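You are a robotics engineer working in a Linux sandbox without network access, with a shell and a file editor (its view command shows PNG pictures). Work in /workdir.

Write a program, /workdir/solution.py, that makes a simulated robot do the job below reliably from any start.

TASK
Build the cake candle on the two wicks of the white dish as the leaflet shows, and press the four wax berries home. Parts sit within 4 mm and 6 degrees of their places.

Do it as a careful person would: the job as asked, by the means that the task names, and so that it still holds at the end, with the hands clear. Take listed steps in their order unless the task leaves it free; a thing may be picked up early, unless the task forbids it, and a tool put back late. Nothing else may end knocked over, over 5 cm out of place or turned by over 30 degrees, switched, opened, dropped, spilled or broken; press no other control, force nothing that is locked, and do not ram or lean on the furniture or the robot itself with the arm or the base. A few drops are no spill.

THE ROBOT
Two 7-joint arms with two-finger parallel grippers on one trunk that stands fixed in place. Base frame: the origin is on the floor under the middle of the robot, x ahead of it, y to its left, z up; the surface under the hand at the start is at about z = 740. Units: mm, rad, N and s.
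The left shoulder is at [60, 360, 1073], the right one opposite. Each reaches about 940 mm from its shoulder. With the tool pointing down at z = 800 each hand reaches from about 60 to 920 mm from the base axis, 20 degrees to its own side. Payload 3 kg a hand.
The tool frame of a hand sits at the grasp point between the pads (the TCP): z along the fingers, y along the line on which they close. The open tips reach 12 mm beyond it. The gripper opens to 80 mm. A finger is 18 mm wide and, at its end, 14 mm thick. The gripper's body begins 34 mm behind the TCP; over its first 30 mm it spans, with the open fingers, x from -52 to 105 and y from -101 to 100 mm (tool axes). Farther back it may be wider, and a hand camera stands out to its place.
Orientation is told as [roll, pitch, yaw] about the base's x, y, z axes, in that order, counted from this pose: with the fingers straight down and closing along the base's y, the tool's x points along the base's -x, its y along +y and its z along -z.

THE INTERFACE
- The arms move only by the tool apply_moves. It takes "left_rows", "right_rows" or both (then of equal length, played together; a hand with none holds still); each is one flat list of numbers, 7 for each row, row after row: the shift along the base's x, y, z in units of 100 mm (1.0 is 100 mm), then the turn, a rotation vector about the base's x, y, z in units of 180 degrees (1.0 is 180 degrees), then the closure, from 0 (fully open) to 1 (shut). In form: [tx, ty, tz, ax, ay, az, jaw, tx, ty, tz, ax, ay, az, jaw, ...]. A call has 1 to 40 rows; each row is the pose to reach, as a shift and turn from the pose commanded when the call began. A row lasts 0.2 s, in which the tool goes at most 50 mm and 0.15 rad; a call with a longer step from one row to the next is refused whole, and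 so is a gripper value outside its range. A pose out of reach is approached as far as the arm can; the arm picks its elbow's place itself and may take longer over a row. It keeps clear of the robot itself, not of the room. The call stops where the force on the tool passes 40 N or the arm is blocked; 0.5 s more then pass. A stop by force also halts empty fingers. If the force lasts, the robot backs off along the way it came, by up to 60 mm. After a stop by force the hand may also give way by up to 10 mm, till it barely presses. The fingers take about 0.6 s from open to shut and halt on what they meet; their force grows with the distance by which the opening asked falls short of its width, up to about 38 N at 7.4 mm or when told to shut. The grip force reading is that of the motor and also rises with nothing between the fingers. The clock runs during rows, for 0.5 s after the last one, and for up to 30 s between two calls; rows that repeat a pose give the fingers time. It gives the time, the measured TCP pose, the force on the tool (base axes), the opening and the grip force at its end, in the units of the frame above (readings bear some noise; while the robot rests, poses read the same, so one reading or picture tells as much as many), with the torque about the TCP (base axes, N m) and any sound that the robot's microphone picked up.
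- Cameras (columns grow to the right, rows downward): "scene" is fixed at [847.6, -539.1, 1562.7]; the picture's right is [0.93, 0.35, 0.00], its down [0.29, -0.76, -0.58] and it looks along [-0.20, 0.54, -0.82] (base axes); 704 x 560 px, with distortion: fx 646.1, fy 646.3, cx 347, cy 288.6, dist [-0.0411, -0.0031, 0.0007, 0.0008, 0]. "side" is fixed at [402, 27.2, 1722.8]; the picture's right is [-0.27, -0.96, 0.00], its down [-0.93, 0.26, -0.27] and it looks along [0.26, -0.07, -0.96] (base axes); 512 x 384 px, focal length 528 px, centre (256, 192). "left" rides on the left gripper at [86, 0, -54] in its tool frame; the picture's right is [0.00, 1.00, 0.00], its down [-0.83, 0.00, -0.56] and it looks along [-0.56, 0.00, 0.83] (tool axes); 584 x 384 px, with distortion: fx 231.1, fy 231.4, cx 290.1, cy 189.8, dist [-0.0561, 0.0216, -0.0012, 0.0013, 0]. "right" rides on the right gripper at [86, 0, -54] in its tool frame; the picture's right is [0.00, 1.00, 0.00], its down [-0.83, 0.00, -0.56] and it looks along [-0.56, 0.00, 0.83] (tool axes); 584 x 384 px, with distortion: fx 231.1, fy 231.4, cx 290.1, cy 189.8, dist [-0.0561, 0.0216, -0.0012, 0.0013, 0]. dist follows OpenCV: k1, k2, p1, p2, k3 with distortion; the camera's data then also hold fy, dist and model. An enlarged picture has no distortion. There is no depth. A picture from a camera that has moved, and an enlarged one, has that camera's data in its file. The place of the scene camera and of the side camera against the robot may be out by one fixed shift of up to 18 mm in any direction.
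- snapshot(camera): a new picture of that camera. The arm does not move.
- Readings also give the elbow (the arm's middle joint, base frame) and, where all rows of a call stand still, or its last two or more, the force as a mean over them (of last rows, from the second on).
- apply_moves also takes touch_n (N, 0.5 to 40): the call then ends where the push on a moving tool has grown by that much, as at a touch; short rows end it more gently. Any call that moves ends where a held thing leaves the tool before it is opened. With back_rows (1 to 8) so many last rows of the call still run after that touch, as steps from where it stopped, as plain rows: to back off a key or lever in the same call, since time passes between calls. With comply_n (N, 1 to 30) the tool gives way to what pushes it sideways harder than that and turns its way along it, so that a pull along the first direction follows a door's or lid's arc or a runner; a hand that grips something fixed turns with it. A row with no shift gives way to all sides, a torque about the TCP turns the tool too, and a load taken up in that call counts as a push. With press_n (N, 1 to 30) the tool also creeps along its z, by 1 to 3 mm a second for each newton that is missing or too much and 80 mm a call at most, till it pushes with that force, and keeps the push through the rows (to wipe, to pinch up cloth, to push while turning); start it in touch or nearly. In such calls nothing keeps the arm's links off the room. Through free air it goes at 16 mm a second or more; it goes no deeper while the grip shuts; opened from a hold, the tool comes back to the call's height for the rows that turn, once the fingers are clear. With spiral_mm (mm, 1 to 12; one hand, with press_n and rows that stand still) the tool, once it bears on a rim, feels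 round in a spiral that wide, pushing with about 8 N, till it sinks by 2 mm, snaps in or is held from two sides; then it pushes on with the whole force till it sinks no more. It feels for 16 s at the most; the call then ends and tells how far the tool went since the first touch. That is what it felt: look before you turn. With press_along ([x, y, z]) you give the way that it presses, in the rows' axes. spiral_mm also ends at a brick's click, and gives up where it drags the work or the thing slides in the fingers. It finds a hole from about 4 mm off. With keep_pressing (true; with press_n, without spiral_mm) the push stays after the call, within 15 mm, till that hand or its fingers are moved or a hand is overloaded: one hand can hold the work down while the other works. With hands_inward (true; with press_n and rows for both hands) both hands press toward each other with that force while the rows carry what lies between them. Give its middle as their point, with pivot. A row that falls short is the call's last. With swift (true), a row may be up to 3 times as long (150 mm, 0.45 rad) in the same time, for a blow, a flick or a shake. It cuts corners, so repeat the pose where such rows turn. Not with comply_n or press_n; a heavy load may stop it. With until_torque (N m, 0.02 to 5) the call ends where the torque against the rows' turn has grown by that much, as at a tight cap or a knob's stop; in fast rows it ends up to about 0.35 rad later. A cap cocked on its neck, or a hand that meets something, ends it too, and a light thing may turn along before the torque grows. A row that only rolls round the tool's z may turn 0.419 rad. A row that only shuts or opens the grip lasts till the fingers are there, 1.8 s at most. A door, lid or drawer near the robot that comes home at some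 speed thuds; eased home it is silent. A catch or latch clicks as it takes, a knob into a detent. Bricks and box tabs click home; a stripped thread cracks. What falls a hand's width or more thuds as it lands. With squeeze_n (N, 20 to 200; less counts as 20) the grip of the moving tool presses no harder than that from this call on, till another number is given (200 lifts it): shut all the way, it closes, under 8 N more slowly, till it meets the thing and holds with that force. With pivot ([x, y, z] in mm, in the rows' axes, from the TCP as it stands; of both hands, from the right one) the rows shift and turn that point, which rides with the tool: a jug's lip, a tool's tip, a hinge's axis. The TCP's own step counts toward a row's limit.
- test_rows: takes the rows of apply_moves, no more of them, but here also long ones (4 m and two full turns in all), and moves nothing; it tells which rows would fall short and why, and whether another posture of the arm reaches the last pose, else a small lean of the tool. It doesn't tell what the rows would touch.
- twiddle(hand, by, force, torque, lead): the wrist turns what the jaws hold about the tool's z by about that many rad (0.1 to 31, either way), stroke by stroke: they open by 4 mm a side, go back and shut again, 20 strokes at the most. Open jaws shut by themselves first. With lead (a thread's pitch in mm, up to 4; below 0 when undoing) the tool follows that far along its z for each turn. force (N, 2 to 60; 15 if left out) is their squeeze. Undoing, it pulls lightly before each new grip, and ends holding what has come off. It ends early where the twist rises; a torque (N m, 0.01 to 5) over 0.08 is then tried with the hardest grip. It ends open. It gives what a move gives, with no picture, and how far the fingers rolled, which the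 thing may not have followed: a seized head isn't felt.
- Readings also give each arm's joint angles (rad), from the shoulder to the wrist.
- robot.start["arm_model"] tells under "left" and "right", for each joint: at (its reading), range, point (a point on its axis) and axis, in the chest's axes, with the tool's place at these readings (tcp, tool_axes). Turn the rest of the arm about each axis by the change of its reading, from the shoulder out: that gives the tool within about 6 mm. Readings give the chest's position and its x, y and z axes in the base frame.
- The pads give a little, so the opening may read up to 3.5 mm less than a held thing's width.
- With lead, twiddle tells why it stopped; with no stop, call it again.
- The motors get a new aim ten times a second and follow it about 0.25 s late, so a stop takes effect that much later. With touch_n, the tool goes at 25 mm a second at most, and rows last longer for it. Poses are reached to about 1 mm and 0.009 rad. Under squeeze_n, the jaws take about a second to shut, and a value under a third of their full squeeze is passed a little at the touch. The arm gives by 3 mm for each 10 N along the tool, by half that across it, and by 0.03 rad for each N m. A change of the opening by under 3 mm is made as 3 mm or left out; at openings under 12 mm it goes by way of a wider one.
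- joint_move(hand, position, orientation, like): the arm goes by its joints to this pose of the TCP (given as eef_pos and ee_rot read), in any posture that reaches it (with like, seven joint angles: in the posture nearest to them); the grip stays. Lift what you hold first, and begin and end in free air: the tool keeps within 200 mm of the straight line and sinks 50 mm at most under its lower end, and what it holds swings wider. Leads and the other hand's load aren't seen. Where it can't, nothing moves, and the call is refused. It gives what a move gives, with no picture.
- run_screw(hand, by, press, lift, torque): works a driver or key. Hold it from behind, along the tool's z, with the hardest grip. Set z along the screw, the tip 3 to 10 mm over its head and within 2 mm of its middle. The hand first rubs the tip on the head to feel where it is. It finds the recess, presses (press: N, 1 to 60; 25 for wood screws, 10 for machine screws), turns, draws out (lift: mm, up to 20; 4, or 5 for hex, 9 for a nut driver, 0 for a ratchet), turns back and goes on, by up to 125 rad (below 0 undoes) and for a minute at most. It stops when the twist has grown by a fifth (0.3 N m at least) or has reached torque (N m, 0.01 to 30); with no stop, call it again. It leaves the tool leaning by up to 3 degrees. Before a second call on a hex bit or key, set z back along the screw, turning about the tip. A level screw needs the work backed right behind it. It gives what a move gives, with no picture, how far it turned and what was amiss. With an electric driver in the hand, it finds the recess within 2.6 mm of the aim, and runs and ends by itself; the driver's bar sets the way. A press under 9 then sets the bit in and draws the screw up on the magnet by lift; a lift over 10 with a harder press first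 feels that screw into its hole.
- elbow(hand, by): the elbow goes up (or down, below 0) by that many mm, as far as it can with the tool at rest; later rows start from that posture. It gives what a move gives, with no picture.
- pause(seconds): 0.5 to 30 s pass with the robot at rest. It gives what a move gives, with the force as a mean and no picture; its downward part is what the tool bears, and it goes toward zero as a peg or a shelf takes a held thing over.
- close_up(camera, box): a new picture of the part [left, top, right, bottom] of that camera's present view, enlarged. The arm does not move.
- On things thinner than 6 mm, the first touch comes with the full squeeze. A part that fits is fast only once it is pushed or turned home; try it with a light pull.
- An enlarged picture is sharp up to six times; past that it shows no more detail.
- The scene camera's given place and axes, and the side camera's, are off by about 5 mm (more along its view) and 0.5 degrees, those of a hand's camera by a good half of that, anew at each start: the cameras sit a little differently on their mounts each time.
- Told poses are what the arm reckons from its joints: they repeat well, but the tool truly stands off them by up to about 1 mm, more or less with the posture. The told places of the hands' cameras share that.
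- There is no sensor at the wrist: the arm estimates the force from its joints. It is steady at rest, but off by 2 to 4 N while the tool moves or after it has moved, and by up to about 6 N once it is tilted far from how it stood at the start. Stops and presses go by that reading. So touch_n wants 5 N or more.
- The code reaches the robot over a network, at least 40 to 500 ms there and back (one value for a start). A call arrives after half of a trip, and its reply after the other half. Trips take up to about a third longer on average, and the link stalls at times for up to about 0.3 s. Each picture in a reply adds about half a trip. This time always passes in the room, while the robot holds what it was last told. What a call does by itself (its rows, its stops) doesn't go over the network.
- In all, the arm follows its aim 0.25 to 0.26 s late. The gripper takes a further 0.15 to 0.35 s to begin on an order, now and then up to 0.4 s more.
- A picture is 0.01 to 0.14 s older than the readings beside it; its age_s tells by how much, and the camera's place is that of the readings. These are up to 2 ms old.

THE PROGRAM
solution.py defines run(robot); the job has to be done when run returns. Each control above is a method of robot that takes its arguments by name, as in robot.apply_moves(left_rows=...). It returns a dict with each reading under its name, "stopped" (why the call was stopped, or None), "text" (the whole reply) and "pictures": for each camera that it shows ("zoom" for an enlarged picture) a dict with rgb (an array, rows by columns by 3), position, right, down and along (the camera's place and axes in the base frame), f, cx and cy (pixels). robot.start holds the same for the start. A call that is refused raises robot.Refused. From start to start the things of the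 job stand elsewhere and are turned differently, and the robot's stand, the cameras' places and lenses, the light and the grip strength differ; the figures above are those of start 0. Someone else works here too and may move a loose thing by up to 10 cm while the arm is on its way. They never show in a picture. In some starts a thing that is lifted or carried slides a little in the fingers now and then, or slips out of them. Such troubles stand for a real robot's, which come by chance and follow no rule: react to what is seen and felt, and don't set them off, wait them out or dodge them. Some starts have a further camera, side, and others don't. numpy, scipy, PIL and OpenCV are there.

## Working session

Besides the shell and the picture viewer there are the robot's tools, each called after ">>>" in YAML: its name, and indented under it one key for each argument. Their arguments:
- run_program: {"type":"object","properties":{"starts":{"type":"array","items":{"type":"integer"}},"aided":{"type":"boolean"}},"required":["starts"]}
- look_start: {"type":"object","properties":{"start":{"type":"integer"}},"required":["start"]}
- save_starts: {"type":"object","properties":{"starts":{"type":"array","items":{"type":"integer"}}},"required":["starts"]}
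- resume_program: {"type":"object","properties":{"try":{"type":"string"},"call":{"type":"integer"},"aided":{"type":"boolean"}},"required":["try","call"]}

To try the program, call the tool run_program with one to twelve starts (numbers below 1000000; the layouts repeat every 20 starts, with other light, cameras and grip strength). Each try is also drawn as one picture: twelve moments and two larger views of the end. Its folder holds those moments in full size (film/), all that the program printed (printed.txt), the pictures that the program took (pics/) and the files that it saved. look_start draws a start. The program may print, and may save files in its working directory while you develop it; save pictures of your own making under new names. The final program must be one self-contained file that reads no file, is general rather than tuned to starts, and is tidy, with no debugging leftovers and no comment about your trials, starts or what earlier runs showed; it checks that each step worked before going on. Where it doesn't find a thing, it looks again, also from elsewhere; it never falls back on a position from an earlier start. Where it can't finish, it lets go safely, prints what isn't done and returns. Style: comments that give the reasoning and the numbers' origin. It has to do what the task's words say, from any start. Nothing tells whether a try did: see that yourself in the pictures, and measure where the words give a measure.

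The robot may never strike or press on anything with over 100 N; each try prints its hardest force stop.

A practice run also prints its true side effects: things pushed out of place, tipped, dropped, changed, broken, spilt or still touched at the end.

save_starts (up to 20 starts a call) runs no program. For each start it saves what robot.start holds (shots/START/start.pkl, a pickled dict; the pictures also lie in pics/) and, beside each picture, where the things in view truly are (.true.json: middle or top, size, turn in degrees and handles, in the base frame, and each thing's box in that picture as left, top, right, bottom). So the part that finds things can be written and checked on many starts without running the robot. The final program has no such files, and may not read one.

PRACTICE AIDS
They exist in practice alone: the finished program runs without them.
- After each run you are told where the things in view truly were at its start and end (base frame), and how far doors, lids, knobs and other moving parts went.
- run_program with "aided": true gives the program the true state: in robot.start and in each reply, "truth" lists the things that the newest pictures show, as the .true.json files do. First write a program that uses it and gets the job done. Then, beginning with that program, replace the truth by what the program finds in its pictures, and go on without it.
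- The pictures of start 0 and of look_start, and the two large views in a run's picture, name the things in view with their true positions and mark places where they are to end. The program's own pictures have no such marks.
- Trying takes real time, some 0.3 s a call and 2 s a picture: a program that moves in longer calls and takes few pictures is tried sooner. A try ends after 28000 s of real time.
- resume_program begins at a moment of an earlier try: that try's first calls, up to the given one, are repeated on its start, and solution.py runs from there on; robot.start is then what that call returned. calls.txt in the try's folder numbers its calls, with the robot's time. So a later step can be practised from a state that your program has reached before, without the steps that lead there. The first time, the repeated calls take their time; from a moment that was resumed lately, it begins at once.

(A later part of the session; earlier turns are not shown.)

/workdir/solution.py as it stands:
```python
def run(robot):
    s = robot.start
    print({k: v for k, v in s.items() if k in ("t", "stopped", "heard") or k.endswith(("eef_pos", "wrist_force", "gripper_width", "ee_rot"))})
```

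>>> resume_program:
  try: "083_start430"
  call: 33

```text
start 430: the program ran to its end; ended at 89 s after 0 calls; force stops 0; side effects: none; picture: runs/089_start430/film.png
truly, at the start (base frame, mm): wicked cake dish middle [600.0, 48.0, 787.0], turned -89.0 degrees; brown wax sponge middle [653.0, 251.0, 747.0], turned 21.0 degrees; wax cream layer middle [469.0, -6.0, 745.0], turned 167.0 degrees; pink wax sponge middle [453.0, -112.0, 747.0], turned -9.0 degrees; wax cream layer middle [392.0, 258.0, 745.0], turned -87.0 degrees; yellow wax sponge middle [454.0, 107.0, 747.0], turned -42.0 degrees; green wax icing middle [613.0, -148.0, 746.0], turned 112.0 degrees; wax strawberry middle [760.0, 136.0, 750.0], turned 62.0 degrees; wax blackberry middle [471.0, 275.0, 749.0], turned -74.0 degrees; wax blackberry middle [735.0, -101.0, 749.0], turned -159.0 degrees; wax strawberry middle [514.0, 278.0, 750.0], turned -159.0 degrees; red tape gun middle [554.0, 425.0, 769.0], turned 0.0 degrees; brown carton right wall middle [520.0, 605.0, 744.0], turned to 2.0 degrees (shut 90.0, open 0.0); brown carton right bottom flap middle [440.0, 605.0, 744.0], turned to -0.0 degrees (shut 90.0, open 0.0); brown carton right top flap middle [600.0, 605.0, 744.0], turned to -0.0 degrees (shut 90.0, open 0.0); brown carton back wall middle [520.0, 635.0, 750.0], turned to 178.0 degrees (shut 90.0, open 0.0)
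truly, at the end (base frame, mm): wicked cake dish middle [600.0, 48.0, 787.0], turned -89.0 degrees; brown wax sponge middle [653.0, 251.0, 747.0], turned 21.0 degrees; wax cream layer middle [469.0, -6.0, 745.0], turned 167.0 degrees; pink wax sponge middle [453.0, -112.0, 747.0], turned -9.0 degrees; wax cream layer middle [392.0, 258.0, 745.0], turned -87.0 degrees; yellow wax sponge middle [454.0, 107.0, 747.0], turned -42.0 degrees; green wax icing middle [613.0, -148.0, 746.0], turned 112.0 degrees; wax strawberry middle [760.0, 136.0, 750.0], turned 62.0 degrees; wax blackberry middle [471.0, 275.0, 749.0], turned -74.0 degrees; wax blackberry middle [735.0, -101.0, 749.0], turned -159.0 degrees; wax strawberry middle [514.0, 278.0, 750.0], turned -159.0 degrees; berry block middle [690.0, 85.0, 748.0], turned -90.0 degrees; red tape gun middle [554.0, 425.0, 769.0], turned 0.0 degrees; cake candle leaflet middle [921.0, 82.0, 873.0], turned -91.0 degrees; unwicked tin middle [570.0, -400.0, 753.0], turned -90.0 degrees; brown carton right top flap middle [600.0, 605.0, 744.0], turned to -0.0 degrees (shut 90.0, open 0.0)
truly, parts that move: brown carton right wall turns from 90 (shut) to 0 (open) degrees: 2 at the start, 2 to 2 on the way, 2 at the end; brown carton right bottom flap turns from 90 (shut) to 0 (open) degrees: -0 at the start, -0 to -0 on the way, -0 at the end; brown carton right top flap turns from 90 (shut) to 0 (open) degrees: -0 at the start, -0 to -0 on the way, -0 at the end; brown carton back wall turns from 90 (shut) to 0 (open) degrees: 178 at the start, 178 to 178 on the way, 178 at the end; brown carton back bottom flap turns from 90 (shut) to 0 (open) degrees: 0 at the start, 0 to 0 on the way, 0 at the end
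{'stopped': None, 't': 88.3, 'left_eef_pos': [653.0, 250.1, 754.9], 'left_ee_rot': [0.002, -0.002, 0.361], 'left_wrist_force': [-0.5, -0.1, 0.8], 'left_gripper_width': 63.1, 'right_eef_pos': [439.8, -539.8, 1050.4], 'right_ee_rot': [0.002, 0.0, 0.0], 'right_wrist_force': [0.9, 0.6, 0.1], 'right_gripper_width': 80.0}
```

>>> resume_program:
  try: "083_start430"
  call: 52

```text
start 430: the program ran to its end; ended at 117 s after 0 calls; force stops 1, the hardest at 40 N; side effects: cc brown is still touched; picture: runs/090_start430/film.png
truly, at the start (base frame, mm): wicked cake dish middle [600.0, 48.0, 787.0], turned -89.0 degrees; brown wax sponge middle [653.0, 251.0, 747.0], turned 21.0 degrees; wax cream layer middle [469.0, -6.0, 745.0], turned 167.0 degrees; pink wax sponge middle [453.0, -112.0, 747.0], turned -9.0 degrees; wax cream layer middle [392.0, 258.0, 745.0], turned -87.0 degrees; yellow wax sponge middle [454.0, 107.0, 747.0], turned -42.0 degrees; green wax icing middle [613.0, -148.0, 746.0], turned 112.0 degrees; wax strawberry middle [760.0, 136.0, 750.0], turned 62.0 degrees; wax blackberry middle [471.0, 275.0, 749.0], turned -74.0 degrees; wax blackberry middle [735.0, -101.0, 749.0], turned -159.0 degrees; wax strawberry middle [514.0, 278.0, 750.0], turned -159.0 degrees; red tape gun middle [554.0, 425.0, 769.0], turned 0.0 degrees; brown carton right wall middle [520.0, 605.0, 744.0], turned to 2.0 degrees (shut 90.0, open 0.0); brown carton right bottom flap middle [440.0, 605.0, 744.0], turned to -0.0 degrees (shut 90.0, open 0.0); brown carton right top flap middle [600.0, 605.0, 744.0], turned to -0.0 degrees (shut 90.0, open 0.0); brown carton back wall middle [520.0, 635.0, 750.0], turned to 178.0 degrees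 (shut 90.0, open 0.0)
truly, at the end (base frame, mm): wicked cake dish middle [600.0, 48.0, 787.0], turned -89.0 degrees; brown wax sponge middle [600.0, 48.0, 783.0], turned -89.0 degrees; wax cream layer middle [469.0, -6.0, 745.0], turned 167.0 degrees; pink wax sponge middle [453.0, -112.0, 747.0], turned -9.0 degrees; wax cream layer middle [392.0, 258.0, 745.0], turned -87.0 degrees; yellow wax sponge middle [454.0, 107.0, 747.0], turned -42.0 degrees; green wax icing middle [613.0, -148.0, 746.0], turned 112.0 degrees; wax strawberry middle [760.0, 136.0, 750.0], turned 62.0 degrees; wax blackberry middle [471.0, 275.0, 749.0], turned -74.0 degrees; wax blackberry middle [735.0, -101.0, 749.0], turned -159.0 degrees; wax strawberry middle [514.0, 278.0, 750.0], turned -159.0 degrees; berry block middle [690.0, 85.0, 748.0], turned -90.0 degrees; cake candle leaflet middle [921.0, 82.0, 873.0], turned -91.0 degrees; unwicked tin middle [570.0, -400.0, 753.0], turned -90.0 degrees; unwicked tin middle [570.0, -308.0, 753.0], turned -90.0 degrees; unwicked tin middle [662.0, -308.0, 753.0], turned -90.0 degrees
truly, parts that move: brown carton right wall turns from 90 (shut) to 0 (open) degrees: 2 at the start, 2 to 2 on the way, 2 at the end; brown carton right bottom flap turns from 90 (shut) to 0 (open) degrees: -0 at the start, -0 to -0 on the way, -0 at the end; brown carton right top flap turns from 90 (shut) to 0 (open) degrees: -0 at the start, -0 to -0 on the way, -0 at the end; brown carton back wall turns from 90 (shut) to 0 (open) degrees: 178 at the start, 178 to 178 on the way, 178 at the end
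{'stopped': None, 't': 117.0, 'left_eef_pos': [599.7, 49.1, 794.1], 'left_ee_rot': [-0.01, 0.004, -1.539], 'left_wrist_force': [-0.2, 0.6, 0.5], 'left_gripper_width': 49.8, 'right_eef_pos': [439.8, -539.8, 1050.4], 'right_ee_rot': [0.002, 0.0, 0.0], 'right_wrist_force': [0.9, 0.3, -1.6], 'right_gripper_width': 80.0}
```

```bash
cd /workdir && sed -n 1375,1445p tmp/final_v3.py; sed -n 1560,1640p tmp/final_v3.py
```

```text
            self.travel(hand, raised(planned.pose, HOVER), planned.opening)
            self.measure(hand, part)
            options = grasps(part)
            grasp = options[index]
            distance, angle = gap(planned.pose, grasp.pose)
            room, height = self.scene.room(grasp.pose, grasp.opening, self.scene.obstacles(part))
            if distance < 9 and angle < 0.3 and room > 0.8 and height > -0.5 and np.isfinite(hand.strain(grasp.pose)):
                break
        else:
            raise Trouble(f"the {part.kind} keeps looking different")
        grasp.pose = raised(grasp.pose, max(0, 1.2 - height))
        # It comes down in the plane of its fingers.
        hand.move(frame((HOVER - 15) * across(UP, grasp.pose[:3, 1])) @ grasp.pose, opening=grasp.opening)
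        if hand.feel(grasp.pose) > 3:
            raise Trouble(f"the fingers met something on their way round the {part.kind}")
        hand.settle(grasp.pose)
        hand.shut(BERRY_SQUEEZE if part.is_berry else LAYER_SQUEEZE)
        reading = hand.opening
        if not grasp.readings[0] < reading < grasp.readings[1]:
            hand.open(grasp.opening)
            raise Trouble(f"the fingers shut to {reading:.0f} mm on the {part.kind}")
        hand.load = Part(part.kind, inv(hand.pose) @ part.pose)
        self.scene.loose.remove(part)
        hand.move(raised(hand.pose, 25), step=10)
        self.check_grip(hand)
        return grasp

    def check_grip(self, hand):
        if not hand.is_holding():
            raise Trouble(f"the {hand.load.kind} slipped out of the {hand.name} hand")

    def free_place(self, hand):
        """The hand's pose that has its load on a free part of the table."""
        load, obstacles = hand.load, self.scene.obstacles()
        # A layer is laid flat. A berry topples as it will, but has to lean for that: it can stand on its peg.
        grip = aim((0, 0, 0), 0, 35 * (abs(load.pose[2, 2]) > 0.96)) if load.is_berry else inv(load.pose)
        lowest = put(grip, np.vstack([*load.solids(), corners(hand_boxes(0)[0], 1)]))[:, 2].min()
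        yaws = sorted(np.radians(np.arange(0, 360, 30)), key=lambda yaw: gap(flat(0, 0, 0, yaw) @ grip, hand.pose)[1])
        for spot, yaw in product(self.scene.free_spots(24 if load.is_berry else 34)[:200], yaws):
            pose = flat(*spot, TABLE - lowest, yaw) @ grip
            if hand.strain(pose) < 0.5 and self.scene.room(pose, hand.opening + 12, obstacles, load)[0] > 7:
                return pose
        raise Trouble(f"there is no room to lay down the {load.kind}")

    def set_down(self, hand):
        """Lays down what the hand holds, feeling its way: something may have been moved there."""
        for _ in range(3):
            pose = self.free_place(hand)
            self.travel(hand, at_least(pose, CRUISE))
            short = hand.feel(pose)
            self.check_grip(hand)
            part = Part(hand.load.kind, hand.pose @ hand.load.pose)
            if short < 8:
                break
            self.scene.clutter = np.vstack([self.scene.clutter, part.surface() - short * UP])
        else:
            raise Trouble(f"the {part.kind} finds no bare table")
        self.scene.loose.append(part)
        hand.open(hand.opening + 12)
        hand.move(raised(hand.pose, HOVER))
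        return part

    def move_away(self, part):
        self.set_down(self.take(part, self.body_grasps if part.is_berry else self.layer_grasps).hand)

    def make_room(self, part):
        """Slides a hemmed-in layer free, or else takes away a neighbour that may be in a finger's way."""
        self.up_to_date = False
        if not part.is_berry:
            with suppress(NoRoom):
                return self.slide(part)
        """
        dish, yaw = self.scene.dish, np.degrees(yaw_and_lean(hand.pose)[0])
        known = dish.pose
        for side in sorted((hand.pose[:3, 1], -hand.pose[:3, 1]), key=lambda side: side[0]):
            with suppress(Trouble):
                self.travel(hand, hand.facing(dish.place + 150 * side, 240, yaw, 0))
                if self.sight_dish(hand, hand.snapshot()):
                    if np.all(np.less(gap(known, dish.pose), (5, 0.04))):
                        dish.pose = known
                    return
            self.check_grip(hand)
        raise Trouble("the dish is not where it was")

    def sight_layer(self, hand, view):
        """Measures the held layer anew: it may have slid in the fingers.

        Its outline tells little of a slide along its length, for the far end shows much aslant and a
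        cream's beads repeat. So the outline is only left to refine that, on a smooth layer.
        """
        layer, slack = hand.load, (8, 0.5, 2, 0.01, 0.1, 0.02)
        turn = flat(0, 0, 0, np.pi * (layer.pose[0, 0] < 0))       # +x toward the camera
        guess = layer.pose @ turn
        guess = guess @ frame((lengthwise(view, layer.kind, view.tool @ guess), 0, 0))
        pose, agreement = fit(layer.kind, guess, [view], slack, 10, holder=hand)
        pose = pose @ frame(put(inv(pose), guess[:3, 3]) * (1, 0, 0))
        pose = pose @ frame((lengthwise(view, layer.kind, view.tool @ pose), 0, 0))
        if layer.kind in TOP_FACES:
            pose, agreement = fit(layer.kind, pose, [view], slack, 2, holder=hand)
        if agreement < 0.5:
            raise Trouble(f"the {layer.kind} does not sit in the hand as it did")
        layer.pose = pose @ turn

    def thread(self, hand):
        """Lowers the held layer over the wicks and lets go of it."""
        scene, layer = self.scene, hand.load
        cost, turn, _ = self.release(hand, inv(layer.pose), scene.obstacles(scene.dish))
        if np.isinf(cost):
            raise Trouble(f"the {hand.name} hand cannot bring the {layer.kind} to the dish")

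        def with_underside_at(z, aside=(0, 0)):
            seat = scene.seat(scene.stacked)
            return seat @ flat(*aside, z - seat[2, 3], turn) @ inv(layer.pose)

        tips = TABLE + WICK_TOP
        self.travel(hand, with_underside_at(tips + 14))
        for aside in ASIDES:
            for _ in range(3):
                self.check_grip(hand)
                view = hand.snapshot()
                self.sight_layer(hand, view)
                if not self.sight_dish(hand, view):
                    self.look_past_layer(hand)
                    self.travel(hand, with_underside_at(tips + 14))
                distance, angle = gap(hand.pose, with_underside_at(tips + 14))
                if distance < 4 and angle < 0.05:
                    break
                hand.move(with_underside_at(tips + 14))
            hand.move(with_underside_at(tips + 4, aside), step=5)
            hand.settle(with_underside_at(tips + 4, aside), 0.35)
            lift = self.release(hand, inv(layer.pose), scene.obstacles(scene.dish))[2]
            # Wicks that miss the holes stop the layer at their tips, 24 mm or more short.
            short = hand.feel(with_underside_at(scene.seat(scene.stacked)[2, 3] + lift, aside), 6, 4)
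            self.check_grip(hand)
            if short < 8:
                break
            hand.move(with_underside_at(tips + 14), step=15)
        else:
            raise Trouble(f"the {layer.kind} does not go over the wicks")
        hand.open(LAYER_OPENING)
        hand.move(at_least(hand.pose, CRUISE), step=20)

    def turn_over(self, hand):
        """Holds a layer on edge for the other hand, which takes it from the other face and lays it down."""
        helper, layer, obstacles = self.body.other(hand), hand.load, self.scene.obstacles()
        self.sight_layer(hand, hand.snapshot())
        over = frame((0, 0, THICKNESS[layer.kind]), (np.pi, 0, 0))
        along = inv(layer.pose)[0, 3]
        along -= np.copysign(30, along)        # 12 mm between the two hands' fingers
        back = frame((0, 0, -140))             # there the helper turns clear of the hand
        for place, roll, yaw in product(meeting_places(), np.radians([0, 180, 90, -90]), (0, 180)):
            upright = place[hand.name] @ axes((0, 0, 0), (0, np.sin(roll), np.cos(roll)), (-1, 0, 0))
```

>>> resume_program:
  try: "083_start430"
  call: 39

```text
start 430: the program ran to its end; ended at 96 s after 0 calls; force stops 1, the hardest at 40 N; side effects: none; picture: runs/091_start430/film.png
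truly, at the start (base frame, mm): wicked cake dish middle [600.0, 48.0, 787.0], turned -89.0 degrees; brown wax sponge middle [653.0, 251.0, 747.0], turned 21.0 degrees; wax cream layer middle [469.0, -6.0, 745.0], turned 167.0 degrees; pink wax sponge middle [453.0, -112.0, 747.0], turned -9.0 degrees; wax cream layer middle [392.0, 258.0, 745.0], turned -87.0 degrees; yellow wax sponge middle [454.0, 107.0, 747.0], turned -42.0 degrees; green wax icing middle [613.0, -148.0, 746.0], turned 112.0 degrees; wax strawberry middle [760.0, 136.0, 750.0], turned 62.0 degrees; wax blackberry middle [471.0, 275.0, 749.0], turned -74.0 degrees; wax blackberry middle [735.0, -101.0, 749.0], turned -159.0 degrees; wax strawberry middle [514.0, 278.0, 750.0], turned -159.0 degrees; red tape gun middle [554.0, 425.0, 769.0], turned 0.0 degrees; brown carton right wall middle [520.0, 605.0, 744.0], turned to 2.0 degrees (shut 90.0, open 0.0); brown carton right bottom flap middle [440.0, 605.0, 744.0], turned to -0.0 degrees (shut 90.0, open 0.0); brown carton right top flap middle [600.0, 605.0, 744.0], turned to -0.0 degrees (shut 90.0, open 0.0); brown carton back wall middle [520.0, 635.0, 750.0], turned to 178.0 degrees (shut 90.0, open 0.0)
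truly, at the end (base frame, mm): wicked cake dish middle [600.0, 48.0, 787.0], turned -89.0 degrees; brown wax sponge middle [653.0, 250.0, 747.0], turned 20.0 degrees; wax cream layer middle [469.0, -6.0, 745.0], turned 167.0 degrees; pink wax sponge middle [453.0, -112.0, 747.0], turned -9.0 degrees; wax cream layer middle [392.0, 258.0, 745.0], turned -87.0 degrees; yellow wax sponge middle [454.0, 107.0, 747.0], turned -42.0 degrees; green wax icing middle [613.0, -148.0, 746.0], turned 112.0 degrees; wax strawberry middle [760.0, 136.0, 750.0], turned 62.0 degrees; wax blackberry middle [471.0, 275.0, 749.0], turned -74.0 degrees; wax blackberry middle [735.0, -101.0, 749.0], turned -159.0 degrees; wax strawberry middle [514.0, 278.0, 750.0], turned -159.0 degrees; berry block middle [690.0, 85.0, 748.0], turned -90.0 degrees; red tape gun middle [554.0, 425.0, 769.0], turned 0.0 degrees; cake candle leaflet middle [921.0, 82.0, 873.0], turned -91.0 degrees; unwicked tin middle [570.0, -400.0, 753.0], turned -90.0 degrees; brown carton right wall middle [520.0, 605.0, 744.0], turned to 2.0 degrees (shut 90.0, open 0.0)
truly, parts that move: brown carton right wall turns from 90 (shut) to 0 (open) degrees: 2 at the start, 2 to 2 on the way, 2 at the end; brown carton right bottom flap turns from 90 (shut) to 0 (open) degrees: -0 at the start, -0 to -0 on the way, -0 at the end; brown carton right top flap turns from 90 (shut) to 0 (open) degrees: -0 at the start, -0 to -0 on the way, -0 at the end; brown carton back wall turns from 90 (shut) to 0 (open) degrees: 178 at the start, 178 to 178 on the way, 178 at the end
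{'stopped': 'stopped in row 1 (left hand): the force on the tool passed its limit at 40 N (the readings are from after the stop); the commanded pose is now the measured one', 't': 95.4, 'left_eef_pos': [652.4, 248.7, 754.4], 'left_ee_rot': [-0.003, 0.004, 0.366], 'left_wrist_force': [0.5, -0.5, 0.7], 'left_gripper_width': 50.0, 'right_eef_pos': [439.8, -540.0, 1050.5], 'right_ee_rot': [0.002, 0.0, 0.0], 'right_wrist_force': [0.1, 0.0, 0.3], 'right_gripper_width': 80.0}
```

```bash
cd /workdir && cp tmp/final_v3.py solution.py && cmp solution.py runs/083_start430/solution.py && echo "final restored"
```

```text
final restored
```

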